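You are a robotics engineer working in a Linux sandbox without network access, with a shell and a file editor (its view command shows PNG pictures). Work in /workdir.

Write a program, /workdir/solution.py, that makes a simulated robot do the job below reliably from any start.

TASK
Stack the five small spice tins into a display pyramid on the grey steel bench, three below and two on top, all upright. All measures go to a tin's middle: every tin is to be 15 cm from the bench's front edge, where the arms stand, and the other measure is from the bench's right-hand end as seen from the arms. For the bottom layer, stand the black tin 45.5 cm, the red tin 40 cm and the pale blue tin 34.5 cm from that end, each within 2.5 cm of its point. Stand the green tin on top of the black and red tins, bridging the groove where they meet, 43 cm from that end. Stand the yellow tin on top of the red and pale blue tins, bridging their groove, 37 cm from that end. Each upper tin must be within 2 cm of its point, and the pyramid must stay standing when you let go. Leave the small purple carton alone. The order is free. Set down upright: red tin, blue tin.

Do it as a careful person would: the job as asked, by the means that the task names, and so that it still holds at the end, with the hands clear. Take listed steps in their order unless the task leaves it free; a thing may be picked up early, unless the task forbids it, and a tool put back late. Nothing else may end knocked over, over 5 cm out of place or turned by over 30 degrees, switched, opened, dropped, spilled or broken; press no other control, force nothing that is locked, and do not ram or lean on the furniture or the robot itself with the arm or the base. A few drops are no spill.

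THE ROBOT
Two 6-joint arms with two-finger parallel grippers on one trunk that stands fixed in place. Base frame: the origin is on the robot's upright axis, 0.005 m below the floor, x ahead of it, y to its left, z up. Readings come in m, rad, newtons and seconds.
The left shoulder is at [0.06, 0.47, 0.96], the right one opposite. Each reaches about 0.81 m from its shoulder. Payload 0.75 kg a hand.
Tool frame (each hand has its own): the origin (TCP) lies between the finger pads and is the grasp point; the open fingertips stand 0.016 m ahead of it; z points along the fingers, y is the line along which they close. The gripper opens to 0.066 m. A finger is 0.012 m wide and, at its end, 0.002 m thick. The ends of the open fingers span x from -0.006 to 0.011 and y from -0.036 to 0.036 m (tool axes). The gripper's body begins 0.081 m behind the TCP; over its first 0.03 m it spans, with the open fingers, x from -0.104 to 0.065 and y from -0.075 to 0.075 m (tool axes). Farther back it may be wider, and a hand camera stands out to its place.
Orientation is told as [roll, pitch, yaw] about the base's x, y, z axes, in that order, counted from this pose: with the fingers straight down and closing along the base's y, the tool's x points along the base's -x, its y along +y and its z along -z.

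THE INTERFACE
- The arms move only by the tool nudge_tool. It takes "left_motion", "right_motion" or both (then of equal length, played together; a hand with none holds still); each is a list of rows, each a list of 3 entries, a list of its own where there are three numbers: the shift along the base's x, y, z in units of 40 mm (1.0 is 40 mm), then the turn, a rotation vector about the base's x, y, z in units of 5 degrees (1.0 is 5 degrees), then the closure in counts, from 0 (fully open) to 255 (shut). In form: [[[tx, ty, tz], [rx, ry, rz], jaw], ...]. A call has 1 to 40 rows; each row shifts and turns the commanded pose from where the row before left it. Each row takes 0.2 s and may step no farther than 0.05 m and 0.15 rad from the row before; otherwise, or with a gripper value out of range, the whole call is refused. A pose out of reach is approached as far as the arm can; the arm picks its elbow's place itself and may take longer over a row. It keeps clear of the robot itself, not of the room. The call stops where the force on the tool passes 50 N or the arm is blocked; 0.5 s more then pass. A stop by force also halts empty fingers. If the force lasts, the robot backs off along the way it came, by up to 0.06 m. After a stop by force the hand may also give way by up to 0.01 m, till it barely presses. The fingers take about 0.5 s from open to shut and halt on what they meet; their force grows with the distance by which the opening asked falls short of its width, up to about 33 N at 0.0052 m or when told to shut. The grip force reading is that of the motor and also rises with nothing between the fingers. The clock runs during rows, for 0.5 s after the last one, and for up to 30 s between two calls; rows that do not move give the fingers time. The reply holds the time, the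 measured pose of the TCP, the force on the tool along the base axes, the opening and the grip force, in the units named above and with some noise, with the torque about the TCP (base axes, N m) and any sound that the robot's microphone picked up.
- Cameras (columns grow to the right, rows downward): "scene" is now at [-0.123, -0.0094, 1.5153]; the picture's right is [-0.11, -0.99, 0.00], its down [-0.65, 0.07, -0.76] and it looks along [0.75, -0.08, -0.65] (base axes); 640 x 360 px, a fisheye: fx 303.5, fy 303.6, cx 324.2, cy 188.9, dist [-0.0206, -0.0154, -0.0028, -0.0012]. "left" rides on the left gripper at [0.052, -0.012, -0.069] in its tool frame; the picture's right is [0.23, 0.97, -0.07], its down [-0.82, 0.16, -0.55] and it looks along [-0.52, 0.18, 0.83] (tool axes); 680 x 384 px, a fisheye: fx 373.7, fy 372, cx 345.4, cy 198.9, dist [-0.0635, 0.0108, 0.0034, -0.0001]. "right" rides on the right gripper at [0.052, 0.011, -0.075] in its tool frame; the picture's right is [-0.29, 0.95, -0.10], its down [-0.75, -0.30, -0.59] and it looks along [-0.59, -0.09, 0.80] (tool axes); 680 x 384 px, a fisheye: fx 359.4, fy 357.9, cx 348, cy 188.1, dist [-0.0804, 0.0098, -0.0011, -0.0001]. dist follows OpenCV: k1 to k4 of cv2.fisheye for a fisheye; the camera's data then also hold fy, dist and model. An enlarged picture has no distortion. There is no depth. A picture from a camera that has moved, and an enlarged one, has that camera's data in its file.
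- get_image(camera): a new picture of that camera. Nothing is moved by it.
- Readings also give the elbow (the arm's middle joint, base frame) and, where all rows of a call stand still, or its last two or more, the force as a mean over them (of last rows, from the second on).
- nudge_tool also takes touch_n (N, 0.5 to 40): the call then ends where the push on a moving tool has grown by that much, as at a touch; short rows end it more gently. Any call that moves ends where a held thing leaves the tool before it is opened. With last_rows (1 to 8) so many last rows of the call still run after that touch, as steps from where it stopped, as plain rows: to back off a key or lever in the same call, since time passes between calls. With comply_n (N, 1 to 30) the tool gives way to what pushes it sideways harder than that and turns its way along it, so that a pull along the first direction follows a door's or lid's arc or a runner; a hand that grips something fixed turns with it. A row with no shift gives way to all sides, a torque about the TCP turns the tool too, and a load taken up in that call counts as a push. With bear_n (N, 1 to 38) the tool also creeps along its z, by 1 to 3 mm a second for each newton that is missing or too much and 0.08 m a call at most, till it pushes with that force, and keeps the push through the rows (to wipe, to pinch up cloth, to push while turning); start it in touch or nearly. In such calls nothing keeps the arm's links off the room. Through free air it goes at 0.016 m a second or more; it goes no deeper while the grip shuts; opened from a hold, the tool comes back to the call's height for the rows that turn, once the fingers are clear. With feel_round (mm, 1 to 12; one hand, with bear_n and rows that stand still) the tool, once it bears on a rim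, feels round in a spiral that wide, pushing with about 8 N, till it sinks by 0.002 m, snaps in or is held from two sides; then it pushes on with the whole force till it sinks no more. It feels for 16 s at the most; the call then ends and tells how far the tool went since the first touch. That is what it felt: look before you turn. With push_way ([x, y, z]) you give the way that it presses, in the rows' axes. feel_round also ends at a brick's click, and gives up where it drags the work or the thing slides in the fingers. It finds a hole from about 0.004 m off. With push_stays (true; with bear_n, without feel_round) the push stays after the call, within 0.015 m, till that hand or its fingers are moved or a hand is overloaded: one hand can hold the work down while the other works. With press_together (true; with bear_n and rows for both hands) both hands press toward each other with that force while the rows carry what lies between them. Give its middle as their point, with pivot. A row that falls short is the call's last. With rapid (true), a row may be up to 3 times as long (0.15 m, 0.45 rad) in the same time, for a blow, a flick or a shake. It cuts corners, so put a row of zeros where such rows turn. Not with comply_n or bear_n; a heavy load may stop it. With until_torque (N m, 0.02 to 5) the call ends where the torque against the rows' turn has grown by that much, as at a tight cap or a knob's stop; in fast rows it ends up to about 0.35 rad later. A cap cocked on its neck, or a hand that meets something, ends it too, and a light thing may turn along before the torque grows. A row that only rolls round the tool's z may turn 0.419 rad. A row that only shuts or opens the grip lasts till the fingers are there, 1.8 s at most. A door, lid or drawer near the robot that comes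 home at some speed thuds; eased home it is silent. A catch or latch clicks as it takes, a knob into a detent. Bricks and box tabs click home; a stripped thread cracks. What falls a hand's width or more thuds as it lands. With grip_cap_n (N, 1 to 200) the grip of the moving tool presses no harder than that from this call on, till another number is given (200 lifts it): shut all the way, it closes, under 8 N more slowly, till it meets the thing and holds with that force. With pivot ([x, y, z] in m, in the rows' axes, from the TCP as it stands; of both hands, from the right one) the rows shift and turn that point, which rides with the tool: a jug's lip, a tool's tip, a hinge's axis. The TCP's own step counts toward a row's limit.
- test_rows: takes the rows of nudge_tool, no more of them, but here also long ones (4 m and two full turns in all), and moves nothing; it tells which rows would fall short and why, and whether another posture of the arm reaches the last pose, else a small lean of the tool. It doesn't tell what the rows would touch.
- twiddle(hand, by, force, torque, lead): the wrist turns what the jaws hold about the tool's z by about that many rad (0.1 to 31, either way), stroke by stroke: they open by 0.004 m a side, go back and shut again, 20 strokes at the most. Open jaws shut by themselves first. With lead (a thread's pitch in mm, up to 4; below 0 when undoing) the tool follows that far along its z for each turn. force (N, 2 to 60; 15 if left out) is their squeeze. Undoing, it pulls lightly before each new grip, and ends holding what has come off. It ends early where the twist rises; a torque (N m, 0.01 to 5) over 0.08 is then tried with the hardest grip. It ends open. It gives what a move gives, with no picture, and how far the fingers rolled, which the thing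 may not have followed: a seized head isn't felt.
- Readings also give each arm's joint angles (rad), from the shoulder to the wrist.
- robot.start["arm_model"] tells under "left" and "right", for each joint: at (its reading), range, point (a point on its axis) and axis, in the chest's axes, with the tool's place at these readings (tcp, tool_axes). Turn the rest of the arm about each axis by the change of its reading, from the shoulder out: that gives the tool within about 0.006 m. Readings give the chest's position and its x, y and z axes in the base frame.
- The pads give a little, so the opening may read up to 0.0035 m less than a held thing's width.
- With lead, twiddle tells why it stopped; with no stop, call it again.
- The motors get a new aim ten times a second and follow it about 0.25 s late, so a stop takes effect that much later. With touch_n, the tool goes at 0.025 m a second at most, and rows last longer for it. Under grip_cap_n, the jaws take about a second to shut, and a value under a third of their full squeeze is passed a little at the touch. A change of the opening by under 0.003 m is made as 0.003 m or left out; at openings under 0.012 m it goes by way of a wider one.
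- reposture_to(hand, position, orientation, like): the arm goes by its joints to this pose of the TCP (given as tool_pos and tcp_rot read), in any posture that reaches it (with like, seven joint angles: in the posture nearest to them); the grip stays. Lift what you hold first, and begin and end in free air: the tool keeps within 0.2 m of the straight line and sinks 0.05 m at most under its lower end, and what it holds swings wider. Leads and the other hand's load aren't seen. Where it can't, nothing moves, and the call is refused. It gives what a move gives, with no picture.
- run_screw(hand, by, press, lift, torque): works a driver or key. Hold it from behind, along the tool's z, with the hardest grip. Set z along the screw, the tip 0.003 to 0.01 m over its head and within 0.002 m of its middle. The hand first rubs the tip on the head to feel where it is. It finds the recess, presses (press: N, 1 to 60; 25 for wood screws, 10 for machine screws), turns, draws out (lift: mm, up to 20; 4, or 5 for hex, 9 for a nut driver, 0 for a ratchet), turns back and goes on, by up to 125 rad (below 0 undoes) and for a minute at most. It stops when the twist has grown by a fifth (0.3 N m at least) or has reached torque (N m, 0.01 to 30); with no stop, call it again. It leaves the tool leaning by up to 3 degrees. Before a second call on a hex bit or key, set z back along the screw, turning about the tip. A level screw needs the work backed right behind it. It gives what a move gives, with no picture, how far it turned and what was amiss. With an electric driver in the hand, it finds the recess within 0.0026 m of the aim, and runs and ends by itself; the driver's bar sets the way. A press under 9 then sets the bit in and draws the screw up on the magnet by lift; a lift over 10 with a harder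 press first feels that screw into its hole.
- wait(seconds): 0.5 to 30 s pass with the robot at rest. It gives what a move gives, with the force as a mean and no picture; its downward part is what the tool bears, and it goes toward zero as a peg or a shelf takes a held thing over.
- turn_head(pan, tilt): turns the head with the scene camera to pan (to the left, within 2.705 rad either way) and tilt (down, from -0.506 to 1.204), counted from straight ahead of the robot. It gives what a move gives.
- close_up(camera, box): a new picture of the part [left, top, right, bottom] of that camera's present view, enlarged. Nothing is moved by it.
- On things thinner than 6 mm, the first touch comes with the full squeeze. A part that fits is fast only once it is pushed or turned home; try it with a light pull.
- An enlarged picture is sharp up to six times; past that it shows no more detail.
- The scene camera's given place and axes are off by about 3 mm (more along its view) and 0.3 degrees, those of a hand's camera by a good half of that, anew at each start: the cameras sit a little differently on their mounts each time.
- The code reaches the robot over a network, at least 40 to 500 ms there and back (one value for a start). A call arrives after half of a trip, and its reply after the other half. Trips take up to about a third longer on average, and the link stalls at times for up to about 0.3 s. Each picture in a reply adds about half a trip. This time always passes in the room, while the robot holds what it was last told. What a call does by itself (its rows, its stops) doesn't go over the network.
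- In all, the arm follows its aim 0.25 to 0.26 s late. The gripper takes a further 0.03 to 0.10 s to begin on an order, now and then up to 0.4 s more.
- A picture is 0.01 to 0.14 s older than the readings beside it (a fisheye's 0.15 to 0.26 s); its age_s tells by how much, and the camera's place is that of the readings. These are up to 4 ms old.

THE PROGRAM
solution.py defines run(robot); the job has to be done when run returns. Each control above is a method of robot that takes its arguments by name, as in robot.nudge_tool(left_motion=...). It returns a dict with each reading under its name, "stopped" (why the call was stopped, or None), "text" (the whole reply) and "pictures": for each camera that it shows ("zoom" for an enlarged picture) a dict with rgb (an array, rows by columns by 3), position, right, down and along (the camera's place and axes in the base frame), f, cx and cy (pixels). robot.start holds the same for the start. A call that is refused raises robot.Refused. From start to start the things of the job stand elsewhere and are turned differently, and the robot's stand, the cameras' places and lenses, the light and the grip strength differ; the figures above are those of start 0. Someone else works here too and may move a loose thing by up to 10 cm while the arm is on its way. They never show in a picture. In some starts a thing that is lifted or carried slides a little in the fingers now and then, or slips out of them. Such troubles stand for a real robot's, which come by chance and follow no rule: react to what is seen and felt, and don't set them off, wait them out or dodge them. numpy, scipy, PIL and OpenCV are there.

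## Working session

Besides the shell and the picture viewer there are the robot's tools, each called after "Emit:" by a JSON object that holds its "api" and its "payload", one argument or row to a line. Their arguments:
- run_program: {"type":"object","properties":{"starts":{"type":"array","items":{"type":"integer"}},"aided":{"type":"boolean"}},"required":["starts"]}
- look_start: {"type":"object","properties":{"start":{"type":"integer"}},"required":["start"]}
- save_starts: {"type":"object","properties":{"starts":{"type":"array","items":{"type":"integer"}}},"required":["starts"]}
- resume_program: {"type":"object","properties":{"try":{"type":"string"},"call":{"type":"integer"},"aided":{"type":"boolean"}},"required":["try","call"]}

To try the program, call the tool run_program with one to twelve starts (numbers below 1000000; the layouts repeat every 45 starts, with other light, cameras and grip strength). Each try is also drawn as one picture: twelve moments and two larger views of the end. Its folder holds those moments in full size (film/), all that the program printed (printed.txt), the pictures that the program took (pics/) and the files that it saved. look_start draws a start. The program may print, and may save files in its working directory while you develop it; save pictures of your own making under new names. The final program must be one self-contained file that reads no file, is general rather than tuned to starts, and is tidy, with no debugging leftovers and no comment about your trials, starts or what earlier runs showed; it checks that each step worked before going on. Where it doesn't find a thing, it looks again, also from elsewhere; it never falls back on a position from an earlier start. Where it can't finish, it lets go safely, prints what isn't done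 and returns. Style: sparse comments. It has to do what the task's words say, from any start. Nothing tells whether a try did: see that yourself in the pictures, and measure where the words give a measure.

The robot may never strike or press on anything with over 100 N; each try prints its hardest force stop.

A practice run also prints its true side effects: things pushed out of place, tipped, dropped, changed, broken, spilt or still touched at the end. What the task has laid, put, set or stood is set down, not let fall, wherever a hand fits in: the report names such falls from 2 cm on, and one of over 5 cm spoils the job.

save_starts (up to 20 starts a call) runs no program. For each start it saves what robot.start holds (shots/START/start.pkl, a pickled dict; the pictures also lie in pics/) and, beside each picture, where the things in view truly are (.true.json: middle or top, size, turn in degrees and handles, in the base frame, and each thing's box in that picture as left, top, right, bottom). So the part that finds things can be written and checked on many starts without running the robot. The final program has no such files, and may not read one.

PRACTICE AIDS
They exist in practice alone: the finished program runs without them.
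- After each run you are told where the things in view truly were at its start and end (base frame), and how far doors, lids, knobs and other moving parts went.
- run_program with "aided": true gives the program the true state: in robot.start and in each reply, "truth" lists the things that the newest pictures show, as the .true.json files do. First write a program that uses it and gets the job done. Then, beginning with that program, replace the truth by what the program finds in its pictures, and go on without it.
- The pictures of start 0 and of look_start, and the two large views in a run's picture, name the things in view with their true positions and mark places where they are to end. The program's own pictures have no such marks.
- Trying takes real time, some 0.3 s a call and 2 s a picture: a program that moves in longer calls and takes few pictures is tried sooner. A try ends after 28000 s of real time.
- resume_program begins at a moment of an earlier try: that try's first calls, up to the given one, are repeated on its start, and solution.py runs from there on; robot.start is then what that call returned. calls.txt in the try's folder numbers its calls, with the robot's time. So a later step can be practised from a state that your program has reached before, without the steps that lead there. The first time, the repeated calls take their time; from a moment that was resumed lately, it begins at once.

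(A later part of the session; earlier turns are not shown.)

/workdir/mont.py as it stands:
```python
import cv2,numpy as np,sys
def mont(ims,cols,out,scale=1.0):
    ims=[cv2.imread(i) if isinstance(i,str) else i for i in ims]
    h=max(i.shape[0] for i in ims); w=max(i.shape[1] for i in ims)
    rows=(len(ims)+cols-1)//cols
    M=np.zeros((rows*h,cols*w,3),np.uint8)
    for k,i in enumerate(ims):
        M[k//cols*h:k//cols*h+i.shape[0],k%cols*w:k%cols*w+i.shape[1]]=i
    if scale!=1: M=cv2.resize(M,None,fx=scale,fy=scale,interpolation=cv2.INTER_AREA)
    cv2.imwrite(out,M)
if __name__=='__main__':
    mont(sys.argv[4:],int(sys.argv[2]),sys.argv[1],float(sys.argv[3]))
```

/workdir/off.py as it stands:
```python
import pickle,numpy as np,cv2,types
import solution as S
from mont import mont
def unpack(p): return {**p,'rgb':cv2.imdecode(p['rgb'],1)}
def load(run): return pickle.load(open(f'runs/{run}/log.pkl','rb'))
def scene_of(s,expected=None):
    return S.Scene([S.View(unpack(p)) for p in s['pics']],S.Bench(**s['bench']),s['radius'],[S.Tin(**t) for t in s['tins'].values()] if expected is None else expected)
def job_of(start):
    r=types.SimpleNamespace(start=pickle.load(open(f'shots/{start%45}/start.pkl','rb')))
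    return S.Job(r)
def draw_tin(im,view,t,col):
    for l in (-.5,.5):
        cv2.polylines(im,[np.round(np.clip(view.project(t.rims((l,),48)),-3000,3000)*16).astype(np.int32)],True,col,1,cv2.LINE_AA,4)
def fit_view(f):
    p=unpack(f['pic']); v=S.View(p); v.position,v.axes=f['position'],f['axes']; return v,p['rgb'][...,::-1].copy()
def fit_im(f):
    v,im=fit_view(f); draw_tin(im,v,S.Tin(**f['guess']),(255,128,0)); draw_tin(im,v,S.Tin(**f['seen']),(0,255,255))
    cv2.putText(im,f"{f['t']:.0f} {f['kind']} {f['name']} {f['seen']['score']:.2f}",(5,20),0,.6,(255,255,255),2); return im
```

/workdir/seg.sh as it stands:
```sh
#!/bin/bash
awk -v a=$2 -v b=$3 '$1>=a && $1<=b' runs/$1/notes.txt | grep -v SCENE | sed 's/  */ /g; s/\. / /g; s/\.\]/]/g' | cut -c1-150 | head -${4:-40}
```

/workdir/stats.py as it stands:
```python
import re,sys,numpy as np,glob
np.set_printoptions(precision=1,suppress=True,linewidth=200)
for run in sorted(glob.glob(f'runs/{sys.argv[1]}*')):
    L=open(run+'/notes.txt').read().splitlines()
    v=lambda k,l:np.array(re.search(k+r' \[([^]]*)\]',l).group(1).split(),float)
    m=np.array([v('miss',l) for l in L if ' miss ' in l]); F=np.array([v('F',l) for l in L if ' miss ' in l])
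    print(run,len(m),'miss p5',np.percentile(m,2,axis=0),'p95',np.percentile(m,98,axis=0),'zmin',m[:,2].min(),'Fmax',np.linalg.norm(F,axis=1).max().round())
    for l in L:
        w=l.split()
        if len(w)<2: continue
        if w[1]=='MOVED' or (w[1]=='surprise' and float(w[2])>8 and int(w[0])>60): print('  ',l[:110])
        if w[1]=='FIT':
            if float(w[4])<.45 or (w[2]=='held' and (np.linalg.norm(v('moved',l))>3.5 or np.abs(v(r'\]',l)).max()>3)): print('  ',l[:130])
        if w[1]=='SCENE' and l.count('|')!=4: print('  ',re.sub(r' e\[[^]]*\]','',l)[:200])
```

Emit:
{"api": "run_program", "payload": {
  "starts": [30,43,12,13,14,15,16,17,18,19],
  "aided": true
}}

```text
start 30: the program ran to its end; ended at 344 s after 201 calls; force stops 0; side effects: none; picture: runs/013_start30/film.png
truly, at the start (base frame, m): pepper tin middle [0.418, 0.261, 0.934], turned -86.0 degrees; packing bench corner top [0.531, -0.205, 0.903], turned -85.0 degrees; chilli powder tin middle [0.398, 0.186, 0.934], turned -85.0 degrees; aniseed tin middle [0.437, -0.05, 0.934], turned -16.0 degrees; bay leaf tin middle [0.491, 0.252, 0.934], turned 82.0 degrees; pine nut tin middle [0.444, 0.458, 0.934], turned -170.0 degrees; yeast carton middle [0.422, 0.545, 0.933], turned -131.0 degrees; pea pod middle [0.625, 0.312, 0.918], turned -88.0 degrees; pea pod middle [0.651, 0.314, 0.919], turned -79.0 degrees; pea pod middle [0.616, 0.417, 0.919], turned -83.0 degrees; pea pod middle [0.677, 0.316, 0.919], turned -88.0 degrees
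truly, at the end (base frame, m): pepper tin middle [0.519, -0.007, 0.934], turned -112.0 degrees; packing bench corner top [0.531, -0.205, 0.903], turned -85.0 degrees; chilli powder tin middle [0.523, -0.065, 0.934], turned -57.0 degrees; aniseed tin middle [0.529, -0.12, 0.934], turned 12.0 degrees; bay leaf tin middle [0.522, -0.036, 0.996], turned 73.0 degrees; pine nut tin middle [0.526, -0.09, 0.996], turned -119.0 degrees; yeast carton middle [0.422, 0.545, 0.933], turned -131.0 degrees; broccoli rabe bunch middle [0.141, -1.039, 1.046], turned -65.0 degrees; broccoli rabe bunch middle [0.157, -1.067, 0.981], turned 119.0 degrees; orange half middle [0.582, 0.819, 0.931], turned 127.0 degrees; broccoli rabe bunch middle [-0.001, -1.019, 1.061], turned -79.0 degrees; walnut middle [0.614, 0.689, 0.926], turned 19.0 degrees; walnut middle [0.618, 0.639, 0.926], turned -175.0 degrees; orange half middle [0.58, 0.903, 0.931], turned 119.0 degrees; walnut middle [0.622, 0.589, 0.927], turned -76.0 degrees; broccoli rabe bunch middle [-0.026, -1.037, 0.989], turned 70.0 degrees
The pyramid stands. Off their points by: black 5 mm, red 3 mm, blue 4 mm, green 2 mm, yellow 8 mm

start 43: the program ran to its end; ended at 649 s after 374 calls; force stops 0; side effects: pepe tipped; pepe on the floor; pepe was dropped, not set down; picture: runs/013_start43/film.png
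truly, at the start (base frame, m): pepper tin middle [0.482, 0.246, 0.932], turned -91.0 degrees; packing bench corner top [0.539, -0.255, 0.901], turned -91.0 degrees; chilli powder tin middle [0.444, 0.138, 0.932], turned -166.0 degrees; aniseed tin middle [0.462, -0.128, 0.932], turned 88.0 degrees; bay leaf tin middle [0.551, 0.233, 0.932], turned 93.0 degrees; pine nut tin middle [0.527, 0.423, 0.932], turned -92.0 degrees; pea pod middle [0.689, 0.249, 0.917], turned -94.0 degrees; yeast carton middle [0.511, 0.509, 0.93], turned -103.0 degrees
truly, at the end (base frame, m): packing bench corner top [0.539, -0.255, 0.901], turned -91.0 degrees; chilli powder tin middle [0.54, -0.123, 0.932], turned -119.0 degrees; aniseed tin middle [0.544, -0.178, 0.932], turned 118.0 degrees; bay leaf tin middle [0.551, 0.233, 0.932], turned 93.0 degrees; pine nut tin middle [0.544, -0.151, 0.992], turned 139.0 degrees; yeast carton middle [0.511, 0.509, 0.93], turned -103.0 degrees; broccoli rabe bunch middle [0.062, -1.042, 1.044], turned -72.0 degrees; broccoli rabe bunch middle [0.075, -1.071, 0.979], turned 113.0 degrees; broccoli rabe bunch middle [-0.077, -1.007, 1.06], turned -85.0 degrees
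the black tin is not where it was; looking again
right arm: does not come to its pose; looking again
right arm: does not come to its pose
right arm: does not come to its pose
right arm: does not come to its pose
left arm: the tin has left the fingers; looking again
right arm: the tin has left the fingers; looking again
Not done: these tins are not in their places: black, green

start 12: the program ran to its end; ended at 1492 s after 872 calls; force stops 0; side effects: pod tray was pushed out of place; picture: runs/013_start12/film.png
truly, at the start (base frame, m): pepper tin middle [0.46, 0.089, 0.927], turned -93.0 degrees; packing bench corner top [0.503, -0.396, 0.897], turned -93.0 degrees; chilli powder tin middle [0.468, -0.017, 0.927], turned -74.0 degrees; aniseed tin middle [0.439, -0.29, 0.927], turned -93.0 degrees; bay leaf tin middle [0.574, 0.056, 0.927], turned -103.0 degrees; pine nut tin middle [0.513, 0.221, 0.927], turned -92.0 degrees; yeast carton middle [0.502, 0.342, 0.927], turned -137.0 degrees; pea pod middle [0.668, 0.103, 0.913], turned -96.0 degrees; ink pad middle [0.682, -0.236, 0.905], turned -3.0 degrees
truly, at the end (base frame, m): pepper tin middle [0.516, -0.208, 0.927], turned -135.0 degrees; packing bench corner top [0.503, -0.396, 0.897], turned -93.0 degrees; chilli powder tin middle [0.519, -0.262, 0.927], turned 165.0 degrees; aniseed tin middle [0.508, -0.319, 0.927], turned -52.0 degrees; bay leaf tin middle [0.517, -0.236, 0.986], turned -86.0 degrees; pine nut tin middle [0.513, -0.292, 0.986], turned -44.0 degrees
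right arm: does not come to its pose; looking again
right arm: does not come to its pose
right arm: out of reach
right arm: does not come to its pose
right arm: does not come to its pose; looking again
right arm: does not come to its pose
right arm: does not come to its pose
right arm: does not come to its pose
right arm: does not come to its pose; looking again
right arm: does not come to its pose
right arm: does not come to its pose
right arm: does not come to its pose
right arm: does not come to its pose; looking again
right arm: does not come to its pose
right arm: does not come to its pose
right arm: does not come to its pose
right arm: does not come to its pose; looking again
right arm: does not come to its pose
right arm: does not come to its pose
right arm: does not come to its pose
right arm: does not come to its pose; looking again
right arm: does not come to its pose
right arm: does not come to its pose
right arm: does not come to its pose
right arm: does not come to its pose; looking again
right arm: does not come to its pose
right arm: does not come to its pose
right arm: does not come to its pose
right arm: does not come to its pose; looking again
right arm: does not come to its pose
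right arm: does not come to its pose
right arm: does not come to its pose
right arm: does not come to its pose; looking again
right arm: does not come to its pose
right arm: does not come to its pose
right arm: does not come to its pose
right arm: does not come to its pose; looking again
right arm: does not come to its pose
right arm: does not come to its pose
right arm: does not come to its pose
right arm: does not come to its pose; looking again
right arm: does not come to its pose
The pyramid stands. Off their points by: black 4 mm, red 8 mm, blue 2 mm, green 3 mm, yellow 6 mm

start 13: the program ran to its end; ended at 323 s after 181 calls; force stops 0; side effects: none; picture: runs/013_start13/film.png
truly, at the start (base frame, m): pepper tin middle [0.416, 0.054, 0.939], turned 166.0 degrees; packing bench corner top [0.542, -0.246, 0.909], turned -85.0 degrees; chilli powder tin middle [0.39, -0.028, 0.939], turned -85.0 degrees; aniseed tin middle [0.438, -0.295, 0.939], turned 177.0 degrees; bay leaf tin middle [0.52, 0.093, 0.939], turned -85.0 degrees; pine nut tin middle [0.426, 0.137, 0.939], turned 81.0 degrees; yeast carton middle [0.422, 0.327, 0.938], turned -43.0 degrees; cereal bowl middle [0.648, 0.104, 0.945], turned -114.0 degrees
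truly, at the end (base frame, m): pepper tin middle [0.529, -0.055, 0.939], turned 150.0 degrees; packing bench corner top [0.542, -0.246, 0.909], turned -85.0 degrees; chilli powder tin middle [0.534, -0.107, 0.939], turned -55.0 degrees; aniseed tin middle [0.54, -0.162, 0.939], turned -136.0 degrees; bay leaf tin middle [0.53, -0.079, 0.999], turned -87.0 degrees; pine nut tin middle [0.537, -0.135, 0.999], turned 104.0 degrees; broccoli rabe bunch middle [0.153, -1.08, 1.052], turned -65.0 degrees; orange half middle [0.618, 0.759, 0.938], turned 131.0 degrees; broccoli rabe bunch middle [0.169, -1.108, 0.987], turned 120.0 degrees; walnut middle [0.624, 0.648, 0.932], turned 19.0 degrees; orange half middle [0.611, 0.842, 0.938], turned 123.0 degrees; broccoli rabe bunch middle [0.011, -1.06, 1.068], turned -79.0 degrees; walnut middle [0.628, 0.598, 0.932], turned -175.0 degrees
The pyramid stands. Off their points by: black 2 mm, red 3 mm, blue 4 mm, green 0 mm, yellow 5 mm

start 14: the program ran to its end; ended at 689 s after 309 calls; force stops 0; side effects: anice tipped; aniseed tin was let fall 5 cm into its place; picture: runs/013_start14/film.png
truly, at the start (base frame, m): pepper tin middle [0.467, 0.13, 0.923], turned 87.0 degrees; packing bench corner top [0.515, -0.34, 0.894], turned -93.0 degrees; chilli powder tin middle [0.435, -0.002, 0.923], turned -93.0 degrees; aniseed tin middle [0.456, -0.245, 0.923], turned -166.0 degrees; bay leaf tin middle [0.597, 0.111, 0.923], turned 89.0 degrees; pine nut tin middle [0.522, 0.2, 0.923], turned 163.0 degrees; yeast carton middle [0.51, 0.348, 0.923], turned -65.0 degrees; ink pad middle [0.695, -0.18, 0.902], turned -3.0 degrees; plum middle [0.689, -0.325, 0.928], turned -61.0 degrees
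truly, at the end (base frame, m): pepper tin middle [0.529, -0.147, 0.923], turned 66.0 degrees; packing bench corner top [0.515, -0.34, 0.894], turned -93.0 degrees; chilli powder tin middle [0.528, -0.202, 0.923], turned -97.0 degrees; aniseed tin middle [0.486, -0.26, 0.916], turned 138.0 degrees; bay leaf tin middle [0.597, 0.111, 0.923], turned 89.0 degrees; pine nut tin middle [0.522, 0.2, 0.923], turned 163.0 degrees
right arm: the tin has left the fingers; looking again
the blue tin is not where it was; looking again
the blue tin is not where it was; looking again
the blue tin is not where it was; looking again
the blue tin is not where it was; looking again
the blue tin is not where it was; looking again
the blue tin is not where it was; looking again
the blue tin is not where it was; looking again
the blue tin is not where it was; looking again
the blue tin is not where it was; looking again
the blue tin is not where it was; looking again
the blue tin is not where it was; looking again
the blue tin is not where it was; looking again
the blue tin is not where it was; looking again
the blue tin is not where it was; looking again
the blue tin is not where it was; looking again
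the blue tin is not where it was; looking again
the blue tin is not where it was; looking again
the blue tin is not where it was; looking again
the blue tin is not where it was; looking again
the blue tin is not where it was; looking again
the blue tin is not where it was; looking again
the blue tin is not where it was; looking again
the blue tin is not where it was; looking again
Not done: these tins are not in their places: blue, green, yellow

start 15: the program ran to its end; ended at 417 s after 222 calls; force stops 1, the hardest at 50 N; side effects: none; picture: runs/013_start15/film.png
truly, at the start (base frame, m): pepper tin middle [0.484, 0.048, 0.925], turned 8.0 degrees; packing bench corner top [0.508, -0.373, 0.896], turned -96.0 degrees; chilli powder tin middle [0.443, -0.023, 0.925], turned -96.0 degrees; aniseed tin middle [0.421, -0.374, 0.925], turned -18.0 degrees; bay leaf tin middle [0.587, 0.055, 0.925], turned -12.0 degrees; pine nut tin middle [0.516, 0.157, 0.925], turned -176.0 degrees; yeast carton middle [0.514, 0.319, 0.927], turned -105.0 degrees; orange half middle [0.768, 0.601, 0.924], turned 120.0 degrees; orange half middle [0.776, 0.684, 0.924], turned 112.0 degrees; walnut middle [0.753, 0.491, 0.919], turned 8.0 degrees
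truly, at the end (base frame, m): pepper tin middle [0.53, -0.183, 0.925], turned -13.0 degrees; packing bench corner top [0.508, -0.373, 0.896], turned -96.0 degrees; chilli powder tin middle [0.526, -0.236, 0.925], turned -74.0 degrees; aniseed tin middle [0.521, -0.297, 0.925], turned 29.0 degrees; bay leaf tin middle [0.528, -0.207, 0.984], turned -17.0 degrees; pine nut tin middle [0.528, -0.265, 0.984], turned -174.0 degrees
right arm: stopped in row 8 (right hand): the force on the tool passed its limit at 50 N (the readings are from after the stop); the commanded pose is now the measured one; looking again
The pyramid stands. Off their points by: black 2 mm, red 5 mm, blue 4 mm, green 3 mm, yellow 9 mm

start 16: the program ran to its end; ended at 436 s after 251 calls; force stops 0; side effects: none; picture: runs/013_start16/film.png
truly, at the start (base frame, m): pepper tin middle [0.452, 0.181, 0.934], turned -104.0 degrees; packing bench corner top [0.528, -0.28, 0.904], turned -90.0 degrees; chilli powder tin middle [0.427, 0.072, 0.934], turned -90.0 degrees; aniseed tin middle [0.438, -0.299, 0.934], turned -98.0 degrees; bay leaf tin middle [0.552, 0.174, 0.934], turned -94.0 degrees; pine nut tin middle [0.491, 0.297, 0.934], turned 176.0 degrees; yeast carton middle [0.474, 0.431, 0.935], turned -60.0 degrees; orange half middle [0.682, 0.807, 0.932], turned 131.0 degrees; orange half middle [0.701, 0.726, 0.932], turned 139.0 degrees; walnut middle [0.683, 0.605, 0.927], turned 14.0 degrees; orange half middle [0.664, 0.889, 0.932], turned 129.0 degrees; walnut middle [0.683, 0.555, 0.927], turned -180.0 degrees; walnut middle [0.683, 0.505, 0.928], turned -81.0 degrees; walnut middle [0.726, 0.605, 0.927], turned 14.0 degrees; citrus tray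 middle [0.723, 0.818, 0.922], turned -77.0 degrees
truly, at the end (base frame, m): pepper tin middle [0.53, -0.093, 0.934], turned -129.0 degrees; packing bench corner top [0.528, -0.28, 0.904], turned -90.0 degrees; chilli powder tin middle [0.526, -0.147, 0.934], turned -71.0 degrees; aniseed tin middle [0.53, -0.202, 0.934], turned -53.0 degrees; bay leaf tin middle [0.532, -0.115, 0.995], turned -126.0 degrees; pine nut tin middle [0.53, -0.175, 0.995], turned 127.0 degrees; yeast carton middle [0.474, 0.431, 0.935], turned -60.0 degrees; broccoli rabe bunch middle [0.072, -1.079, 1.047], turned -70.0 degrees
the yellow tin is not where it was; looking again
The pyramid stands. Off their points by: black 3 mm, red 3 mm, blue 2 mm, green 6 mm, yellow 4 mm

start 17: the program ran to its end; ended at 321 s after 153 calls; force stops 0; side effects: none; picture: runs/013_start17/film.png
truly, at the start (base frame, m): pepper tin middle [0.515, -0.008, 0.938], turned 71.0 degrees; packing bench corner top [0.583, -0.316, 0.909], turned -89.0 degrees; chilli powder tin middle [0.479, -0.135, 0.938], turned -89.0 degrees; aniseed tin middle [0.507, -0.385, 0.938], turned 106.0 degrees; bay leaf tin middle [0.616, -0.022, 0.938], turned -89.0 degrees; pine nut tin middle [0.548, 0.103, 0.938], turned 162.0 degrees; yeast carton middle [0.535, 0.212, 0.939], turned -48.0 degrees
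truly, at the end (base frame, m): pepper tin middle [0.579, -0.127, 0.938], turned 108.0 degrees; packing bench corner top [0.583, -0.316, 0.909], turned -89.0 degrees; chilli powder tin middle [0.581, -0.183, 0.938], turned -59.0 degrees; aniseed tin middle [0.583, -0.236, 0.938], turned 170.0 degrees; bay leaf tin middle [0.58, -0.153, 0.997], turned -106.0 degrees; pine nut tin middle [0.58, -0.211, 0.997], turned -172.0 degrees
The pyramid stands. Off their points by: black 1 mm, red 1 mm, blue 3 mm, green 1 mm, yellow 3 mm

start 18: the program ran to its end; ended at 350 s after 203 calls; force stops 0; side effects: none; picture: runs/013_start18/film.png
truly, at the start (base frame, m): pepper tin middle [0.481, -0.004, 0.924], turned -87.0 degrees; packing bench corner top [0.563, -0.225, 0.895], turned -87.0 degrees; chilli powder tin middle [0.456, -0.095, 0.924], turned -87.0 degrees; aniseed tin middle [0.514, -0.307, 0.924], turned -169.0 degrees; bay leaf tin middle [0.59, 0.022, 0.924], turned -87.0 degrees; pine nut tin middle [0.507, 0.143, 0.924], turned -78.0 degrees; walnut middle [0.616, 0.639, 0.918], turned 43.0 degrees; walnut middle [0.64, 0.595, 0.917], turned -151.0 degrees; walnut middle [0.653, 0.66, 0.918], turned 43.0 degrees; orange half middle [0.671, 0.777, 0.923], turned 129.0 degrees; walnut middle [0.678, 0.617, 0.918], turned 43.0 degrees; walnut middle [0.664, 0.552, 0.919], turned -52.0 degrees; walnut middle [0.691, 0.681, 0.917], turned -145.0 degrees; walnut tray middle [0.689, 0.595, 0.91], turned -61.0 degrees; orange half middle [0.666, 0.86, 0.923], turned 121.0 degrees; walnut middle [0.716, 0.637, 0.918], turned 51.0 degrees
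truly, at the end (base frame, m): pepper tin middle [0.555, -0.035, 0.924], turned -74.0 degrees; packing bench corner top [0.563, -0.225, 0.895], turned -87.0 degrees; chilli powder tin middle [0.558, -0.093, 0.924], turned -67.0 degrees; aniseed tin middle [0.559, -0.145, 0.924], turned -117.0 degrees; bay leaf tin middle [0.555, -0.066, 0.982], turned -54.0 degrees; pine nut tin middle [0.557, -0.117, 0.982], turned -53.0 degrees; broccoli rabe bunch middle [0.148, -1.046, 1.038], turned -67.0 degrees; broccoli rabe bunch middle [0.162, -1.075, 0.973], turned 118.0 degrees; broccoli rabe bunch middle [0.006, -1.022, 1.053], turned -80.0 degrees; walnut middle [0.616, 0.639, 0.918], turned 43.0 degrees; broccoli rabe bunch middle [-0.019, -1.039, 0.981], turned 68.0 degrees
The pyramid stands. Off their points by: black 5 mm, red 3 mm, blue 5 mm, green 1 mm, yellow 8 mm

start 19: the program ran to its end; ended at 450 s after 243 calls; force stops 0; side effects: none; picture: runs/013_start19/film.png
truly, at the start (base frame, m): pepper tin middle [0.445, 0.235, 0.931], turned -1.0 degrees; packing bench corner top [0.52, -0.248, 0.902], turned -92.0 degrees; chilli powder tin middle [0.464, 0.155, 0.931], turned 160.0 degrees; aniseed tin middle [0.453, -0.153, 0.931], turned -92.0 degrees; bay leaf tin middle [0.574, 0.204, 0.931], turned 1.0 degrees; pine nut tin middle [0.492, 0.326, 0.931], turned 10.0 degrees
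truly, at the end (base frame, m): pepper tin middle [0.53, -0.062, 0.931], turned -7.0 degrees; packing bench corner top [0.52, -0.248, 0.902], turned -92.0 degrees; chilli powder tin middle [0.525, -0.113, 0.931], turned 151.0 degrees; aniseed tin middle [0.523, -0.17, 0.931], turned -59.0 degrees; bay leaf tin middle [0.53, -0.084, 0.989], turned -32.0 degrees; pine nut tin middle [0.526, -0.143, 0.989], turned -7.0 degrees; yeast carton middle [0.485, 0.498, 0.931], turned -69.0 degrees; broccoli rabe bunch middle [0.042, -1.035, 1.045], turned -72.0 degrees; broccoli rabe bunch middle [0.054, -1.064, 0.98], turned 113.0 degrees
The pyramid stands. Off their points by: black 4 mm, red 3 mm, blue 1 mm, green 4 mm, yellow 3 mm
```

```bash
cd /workdir; for r in 30 43 13 15 16 17 18 19; do python3 stats.py 013_start$r | cut -c1-140 | head -9; done; for r in 12 14; do python3 stats.py 013_start$r | cut -c1-140| head -4; done
```

```text
runs/013_start30 123 miss p5 [-3.5 -6.1 -9.8] p95 [ 2.1  5.8 14. ] zmin -10.4 Fmax 41.0
runs/013_start43 131 miss p5 [-3.3 -6.5 -8.8] p95 [ 5.3  6.7 21. ] zmin -14.8 Fmax 46.0
   64 FIT ahead black 0.37 moved [ 58.8 -13.7   3.7] [-1.5 -6.2  0. ] vs truth [ 10.7 -76.4   6. ]
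   102 FIT held black 0.72 moved [  0.2  -0.3 -12.9] [2.6 2.2 0. ] vs truth [3.9 3.2 2. ]
   149 FIT held black 0.38 moved [ 8.5 10.1  9.7] [ 5.8 -1.4 -0. ] vs truth [16.1 13.9 42.2]
   155 FIT held black 0.38 moved [-0.3 -1.4  6.2] [-5.7 13.   0.8] vs truth [19.6  8.8 46.4]
   193 SCENE z 0.9035 d 47.7 yellow 0.66 [947. 120.] | red 0.66 [660.  44.] | green 0.57 [758. 149.] | blue 0.55 [395.  69.] carton [11.2  9
   201 SCENE z 0.9035 d 47.7 red 0.67 [659.  45.] | yellow 0.64 [946. 120.] | green 0.60 [757. 149.] | blue 0.55 [394.  69.] carton [10.4  8
   209 SCENE z 0.9035 d 47.7 red 0.70 [661.  44.] | yellow 0.62 [948. 119.] | blue 0.56 [397.  68.] | green 0.56 [759. 148.] carton [ 9.6 11
   217 SCENE z 0.9035 d 47.7 red 0.66 [660.  44.] | yellow 0.63 [947. 120.] | green 0.58 [758. 149.] | blue 0.56 [395.  69.] carton [11.2  9
runs/013_start13 103 miss p5 [-4.9 -4.8 -7.9] p95 [1.9 7.3 9.1] zmin -8.8 Fmax 39.0
   61 MOVED red [0.39, -0.028, 0.939] [0.448, -0.07, 0.939] 0
runs/013_start15 131 miss p5 [ -3.6  -3.9 -11.4] p95 [4.  6.3 9.7] zmin -28.3 Fmax 41.0
   85 FIT held black 0.73 moved [-0.5 -0.8  0.4] [ 3.5 -3.7 -0. ] vs truth [-8.6 -7.2  0.1]
   371 FIT held yellow 0.42 moved [ -0.2   1.4 -12.1] [-5.4  3.8  0.1] vs truth [-7.5 -6.2 15.3]
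   377 FIT held yellow 0.40 moved [ 0.1 -0.   0.5] [ 0.9 -0.2  0. ] vs truth [-11.1  -6.   13.7]
   387 FIT held yellow 0.46 moved [-0.1  0.1 -5.7] [-8.5  3.9 -0.3] vs truth [-10.3  -4.9   8.3]
   393 FIT held yellow 0.65 moved [  0.1  -1.7 -10.5] [ 2.1 -0.8  0.1] vs truth [-9.8 -5.3 -1.6]
runs/013_start16 148 miss p5 [-4.3 -4.9 -8.8] p95 [ 3.1  6.4 13.1] zmin -11.7 Fmax 41.0
   19 MOVED yellow [0.491, 0.297, 0.934] [0.429, 0.347, 0.934] 0
   19 FIT ahead yellow 0.17 moved [-22.1 -17.2  23.3] [-5.9  4.1  0. ] vs truth [ 44.4 -65.8  19. ]
runs/013_start17 85 miss p5 [-4.4 -3.6 -8.4] p95 [1.6 6.1 8.7] zmin -9.9 Fmax 40.0
runs/013_start18 115 miss p5 [-3.9 -3.3 -8.4] p95 [1.8 7.3 7.9] zmin -10.4 Fmax 39.0
   56 MOVED red [0.456, -0.095, 0.924] [0.485, -0.177, 0.924] 0
runs/013_start19 145 miss p5 [-3.8 -5.7 -8.9] p95 [ 2.3  6.5 12.4] zmin -17.7 Fmax 38.0
runs/013_start12 402 miss p5 [-18.9 -15.2 -59.4] p95 [ 5.1  6.8 17.8] zmin -62.9 Fmax 45.0
   77 FIT held black 0.43 moved [ 0.5 -0.4  1.9] [ 0.1  0.1 -0. ] vs truth [-2.8  0.1 35.4]
   88 FIT held black 0.39 moved [ 5.5  0.9 -0. ] [-3.9  4.8 -0. ] vs truth [ 2.1  1.2 42.1]
   98 FIT held black 0.37 moved [-1.5 -0.  -2.8] [-0.2  0.7 -0. ] vs truth [-1.   2.2 31.1]
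runs/013_start14 124 miss p5 [-4.4 -8.  -9.3] p95 [ 3.1  5.4 11.2] zmin -13.2 Fmax 36.0
   185 MOVED red [0.525, -0.205, 0.923] [0.528, -0.202, 0.923] 0
   205 FIT ahead blue 0.23 moved [10.4 25.3 18.7] [ 4.5 -1.2  0. ] vs truth [ 41.6 378.1  85.3]
   227 FIT ahead blue 0.24 moved [ 7.1 26.2 19.1] [ 4.2 -2.2  0. ] vs truth [ 38.5 379.1  85.6]
```

```bash
cd /workdir && f(){ sed 's/  */ /g; s/\. / /g; s/\.\]/]/g; s/ lag \[[^]]*\]//' | cut -c1-${1:-130}; }; echo 14; grep -v SCENE runs/013_start14/notes.txt | grep -n -B7 -A3 -m1 "gap\|grip" | f 250; echo 15;  grep -v SCENE runs/013_start15/notes.txt | grep -B4 -m1 "gap\|grip\|elbow" | f; echo 12; grep PLAN runs/013_start12/notes.txt | head -7 | f
```

```text
14
15
12
54 PLAN black right to [455 150] [0 0 1] pick [75 40] put [20 40] cost 2.7 cpu 13
157 PLAN red right to [400 150] [0 0 1] pick [48 20] put [ 4 20] cost 0.5 cpu 28
221 PLAN red left to [625 80] [0 0 1] pick [-26 30] put [-52 30] cost 5.6 cpu 42
297 PLAN red right to [400 150] [0 0 1] pick [48 15] put [24 15] cost 0.3 cpu 57
362 PLAN red right to [400 150] [0 0 1] pick [48 25] put [24 25] cost 2.9 cpu 70
426 PLAN red right to [550 80] [0 0 1] pick [28 40] put [43 40] cost 7.6 cpu 84
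494 PLAN red left to [600 80] [0 0 1] pick [ 1 35] put [-54 35] cost 8.2 cpu 95
```

```bash
cd /workdir && sed -i 's/| cut -c1-150/| sed "s\/ lag \\[[^]]*\\] s \\[[^]]*\\]\/\/" | cut -c1-150/' seg.sh && echo 14; ./seg.sh 013_start14 170 186 12;  grep -v "^[0-9]" runs/013_start14/notes.txt | head -5 | cut -c1-200; echo 15; ./seg.sh 013_start15 72 86 10; ./seg.sh 013_start15 366 378 10; echo 12; ./seg.sh 013_start12 68 89 18; echo 43; ./seg.sh 013_start43 140 162 22
```

```text
14
172 r [ 403 -273 1004] [30 20] miss [-4 -4.1 -2.5] sp202 F [-12 -6 -4] [0.456, -0.245, 0.923] 0
172 FIT ahead blue 0.51 moved [ 0.4 -0 -0.8] [-0 0.8 0 ] vs truth [-5.6 -1.5 -0.2]
172 surprise 1.0 [-0.3 0 0.5 -0.9 -0 0 ]
175 r [ 450 -246 977] [30 20] miss [-1.3 -0.5 2 ] sp170 F [4 0 6] [0.456, -0.245, 0.923] 0
178 r [ 450 -246 932] [30 20] miss [-1.4 -0.3 3 ] sp189 F [2 2 8] [0.456, -0.245, 0.923] 0
182 r [ 450 -246 977] [30 20] miss [-3.1 -2 -5.6] sp170 F [ 1 0 -11] [0.453, -0.245, 0.961] 1
182 FIT held blue 0.57 moved [-1 0.8 -0.2] [ 0.3 -0.1 -0 ] vs truth [-6.1 -2.1 -0.5]
185 MOVED red [0.525, -0.205, 0.923] [0.528, -0.202, 0.923] 0
185 t angles: [0.258, 0.073, 0.0, 1.812, 0.342, 0.92, -0.564]
right_elbow: [0.1393, -0.4493, 1.2549]
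right joints allow a turn about the tool's z of: [3.491, -2.443]
chest position: [-0.0, 0.0002, 0.9601]
chest axes: [[1.0, 0.0, 0.0], [0.0, 1.0, 0.0], [0.0, 0.0, 1.0]]
head pan, tilt: [-0.099, 0.721]
15
72 r [476 41 979] [41 30] miss [ -0.1 -1.3 -11.2] sp4 F [-22 -28 -8] [0.483, 0.048, 0.963] 1
74 r [476 41 979] [41 30] miss [-0.2 0.9 10.3] sp4 F [-15 -20 -8] [0.482, 0.05, 0.985] 1
75 r [476 41 979] [41 30] miss [ 0.6 0.2 -4.8] sp4 F [-3 -3 -4] [0.483, 0.049, 0.97] 0
75 FIT held black 0.71 moved [-0.5 1.3 0.8] [ 0.5 -0.4 -0 ] vs truth [-7.3 -7.8 0.3]
78 .095]
80 r [530 -12 955] [38 26] miss [ 1 0.8 -26.2] sp2 F [-19 -19 0] [0.537, -0.005, 0.926] 1
83 r [ 458 -114 958] [42 30] miss [ -1.7 1.7 -28.3] sp127 F [16 13 0] [0.463, -0.105, 0.926] 2
85 r [ 458 -114 958] [42 30] miss [-1.8 -3.5 -8.7] sp127 F [-6 -5 -7] [0.463, -0.11, 0.946] 1
85 FIT held black 0.73 moved [-0.5 -0.8 0.4] [ 3.5 -3.7 -0 ] vs truth [-8.6 -7.2 0.1]
369 r [468 -15 979] [48 25] miss [ -0.4 -3.3 -11.8] sp33 F [-6 -7 -9] [0.476, -0.01, 0.935] 1
371 r [468 -15 979] [48 25] miss [-0.2 0.7 0.7] sp33 F [-9 -9 -9] [0.476, -0.006, 0.947] 0
371 FIT held yellow 0.42 moved [ -0.2 1.4 -12.1] [-5.4 3.8 0.1] vs truth [-7.5 -6.2 15.3]
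377 r [ 509 -292 1031] [64 32] miss [-0.6 0.7 5.5] sp119 F [-18 -1 -6] [0.52, -0.282, 1.006] 7
377 FIT held yellow 0.40 moved [ 0.1 -0 0.5] [ 0.9 -0.2 0 ] vs truth [-11.1 -6 13.7]
12
69 r [459 91 984] [75 40] miss [ 0.5 0.7 -3.5] sp10 F [23 25 4] [0.46, 0.089, 0.927] 0
71 r [459 91 939] [75 40] miss [-0.4 -0.6 -5.8] sp21 F [-18 -21 -3] [0.46, 0.089, 0.927] 0
72 r [459 91 939] [75 40] miss [-0.4 -0.3 -1.6] sp21 F [-12 -13 -5] [0.46, 0.089, 0.927] 0
77 r [459 91 984] [75 40] miss [-0 0.4 -6.8] sp10 F [-21 -25 -6] [0.462, 0.091, 0.936] 2
77 FIT held black 0.43 moved [ 0.5 -0.4 1.9] [ 0.1 0.1 -0 ] vs truth [-2.8 0.1 35.4]
83 r [ 515 -209 966] [20 39] miss [2.3 2.5 9.9] sp174 F [2 1 9] [0.52, -0.208, 0.927] 0
84 r [ 515 -209 966] [20 39] miss [ 2.1 1.7 10.1] sp174 F [ 9 7 12] [0.52, -0.208, 0.927] 0
86 r [ 515 -209 966] [20 39] miss [1.2 1.2 9.6] sp174 F [ 8 7 16] [0.52, -0.208, 0.927] 0
88 r [ 515 -209 966] [20 39] miss [1.1 0.8 8.9] sp174 F [ 8 7 21] [0.52, -0.208, 0.927] 0
88 FIT held black 0.39 moved [ 5.5 0.9 -0 ] [-3.9 4.8 -0 ] vs truth [ 2.1 1.2 42.1]
43
141 r [489 11 988] [48 25] miss [-0.2 0.9 4.6] sp14 F [18 22 8] [0.481, 0.004, 0.932] 0
143 r [489 11 943] [48 25] miss [-1 0.3 -4.9] sp28 F [11 12 6] [0.481, 0.004, 0.932] 0
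144 r [489 11 943] [48 25] miss [-1 -0.5 1.5] sp28 F [-5 -4 -2] [0.481, 0.004, 0.932] 0
149 r [489 11 988] [48 25] miss [ 1 -0.8 -7.2] sp14 F [-16 -19 -6] [0.482, 0.006, 0.936] 1
149 FIT held black 0.38 moved [ 8.5 10.1 9.7] [ 5.8 -1.4 -0 ] vs truth [16.1 13.9 42.2]
152 r [539 -68 968] [20 20] miss [-0.3 3.4 7.9] sp16 F [-25 -19 -3] [0.531, -0.07, 0.932] 1
154 r [539 -68 968] [20 20] miss [-0.1 2.1 7.7] sp16 F [4 6 7] [0.532, -0.071, 0.932] 0
155 r [539 -68 968] [20 20] miss [0.3 0.2 7.5] sp16 F [ 9 11 14] [0.532, -0.073, 0.932] 0
155 FIT held black 0.38 moved [-0.3 -1.4 6.2] [-5.7 13 0.8] vs truth [19.6 8.8 46.4]
158 r [541 -66 951] [20 34] miss [ 3.5 -3.5 23.2] sp64 F [14 13 16] [0.54, -0.073, 0.932] 0
159 r [541 -66 939] [20 34] miss [ 6.8 -0.9 35.1] sp68 F [-5 -6 27] [0.543, -0.07, 0.932] 0
162 r [541 -66 939] [20 34] miss [10.1 3.3 31.4] sp68 F [16 12 41] [0.547, -0.065, 0.932] 0
```

```bash
cd /workdir && export OMP_NUM_THREADS=1; python3 -c "
from off import *
ims=[]
for run,a,b in (('013_start12',70,78),('013_start43',101,103),('013_start43',148,150),('013_start15',370,372),('013_start15',386,388)):
    Sc,F=load(run); ims+=[fit_im(f) for f in F if a<f['t']<b]
mont(ims,3,'v/a.png',0.7)"
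```

```text
(no output)
```

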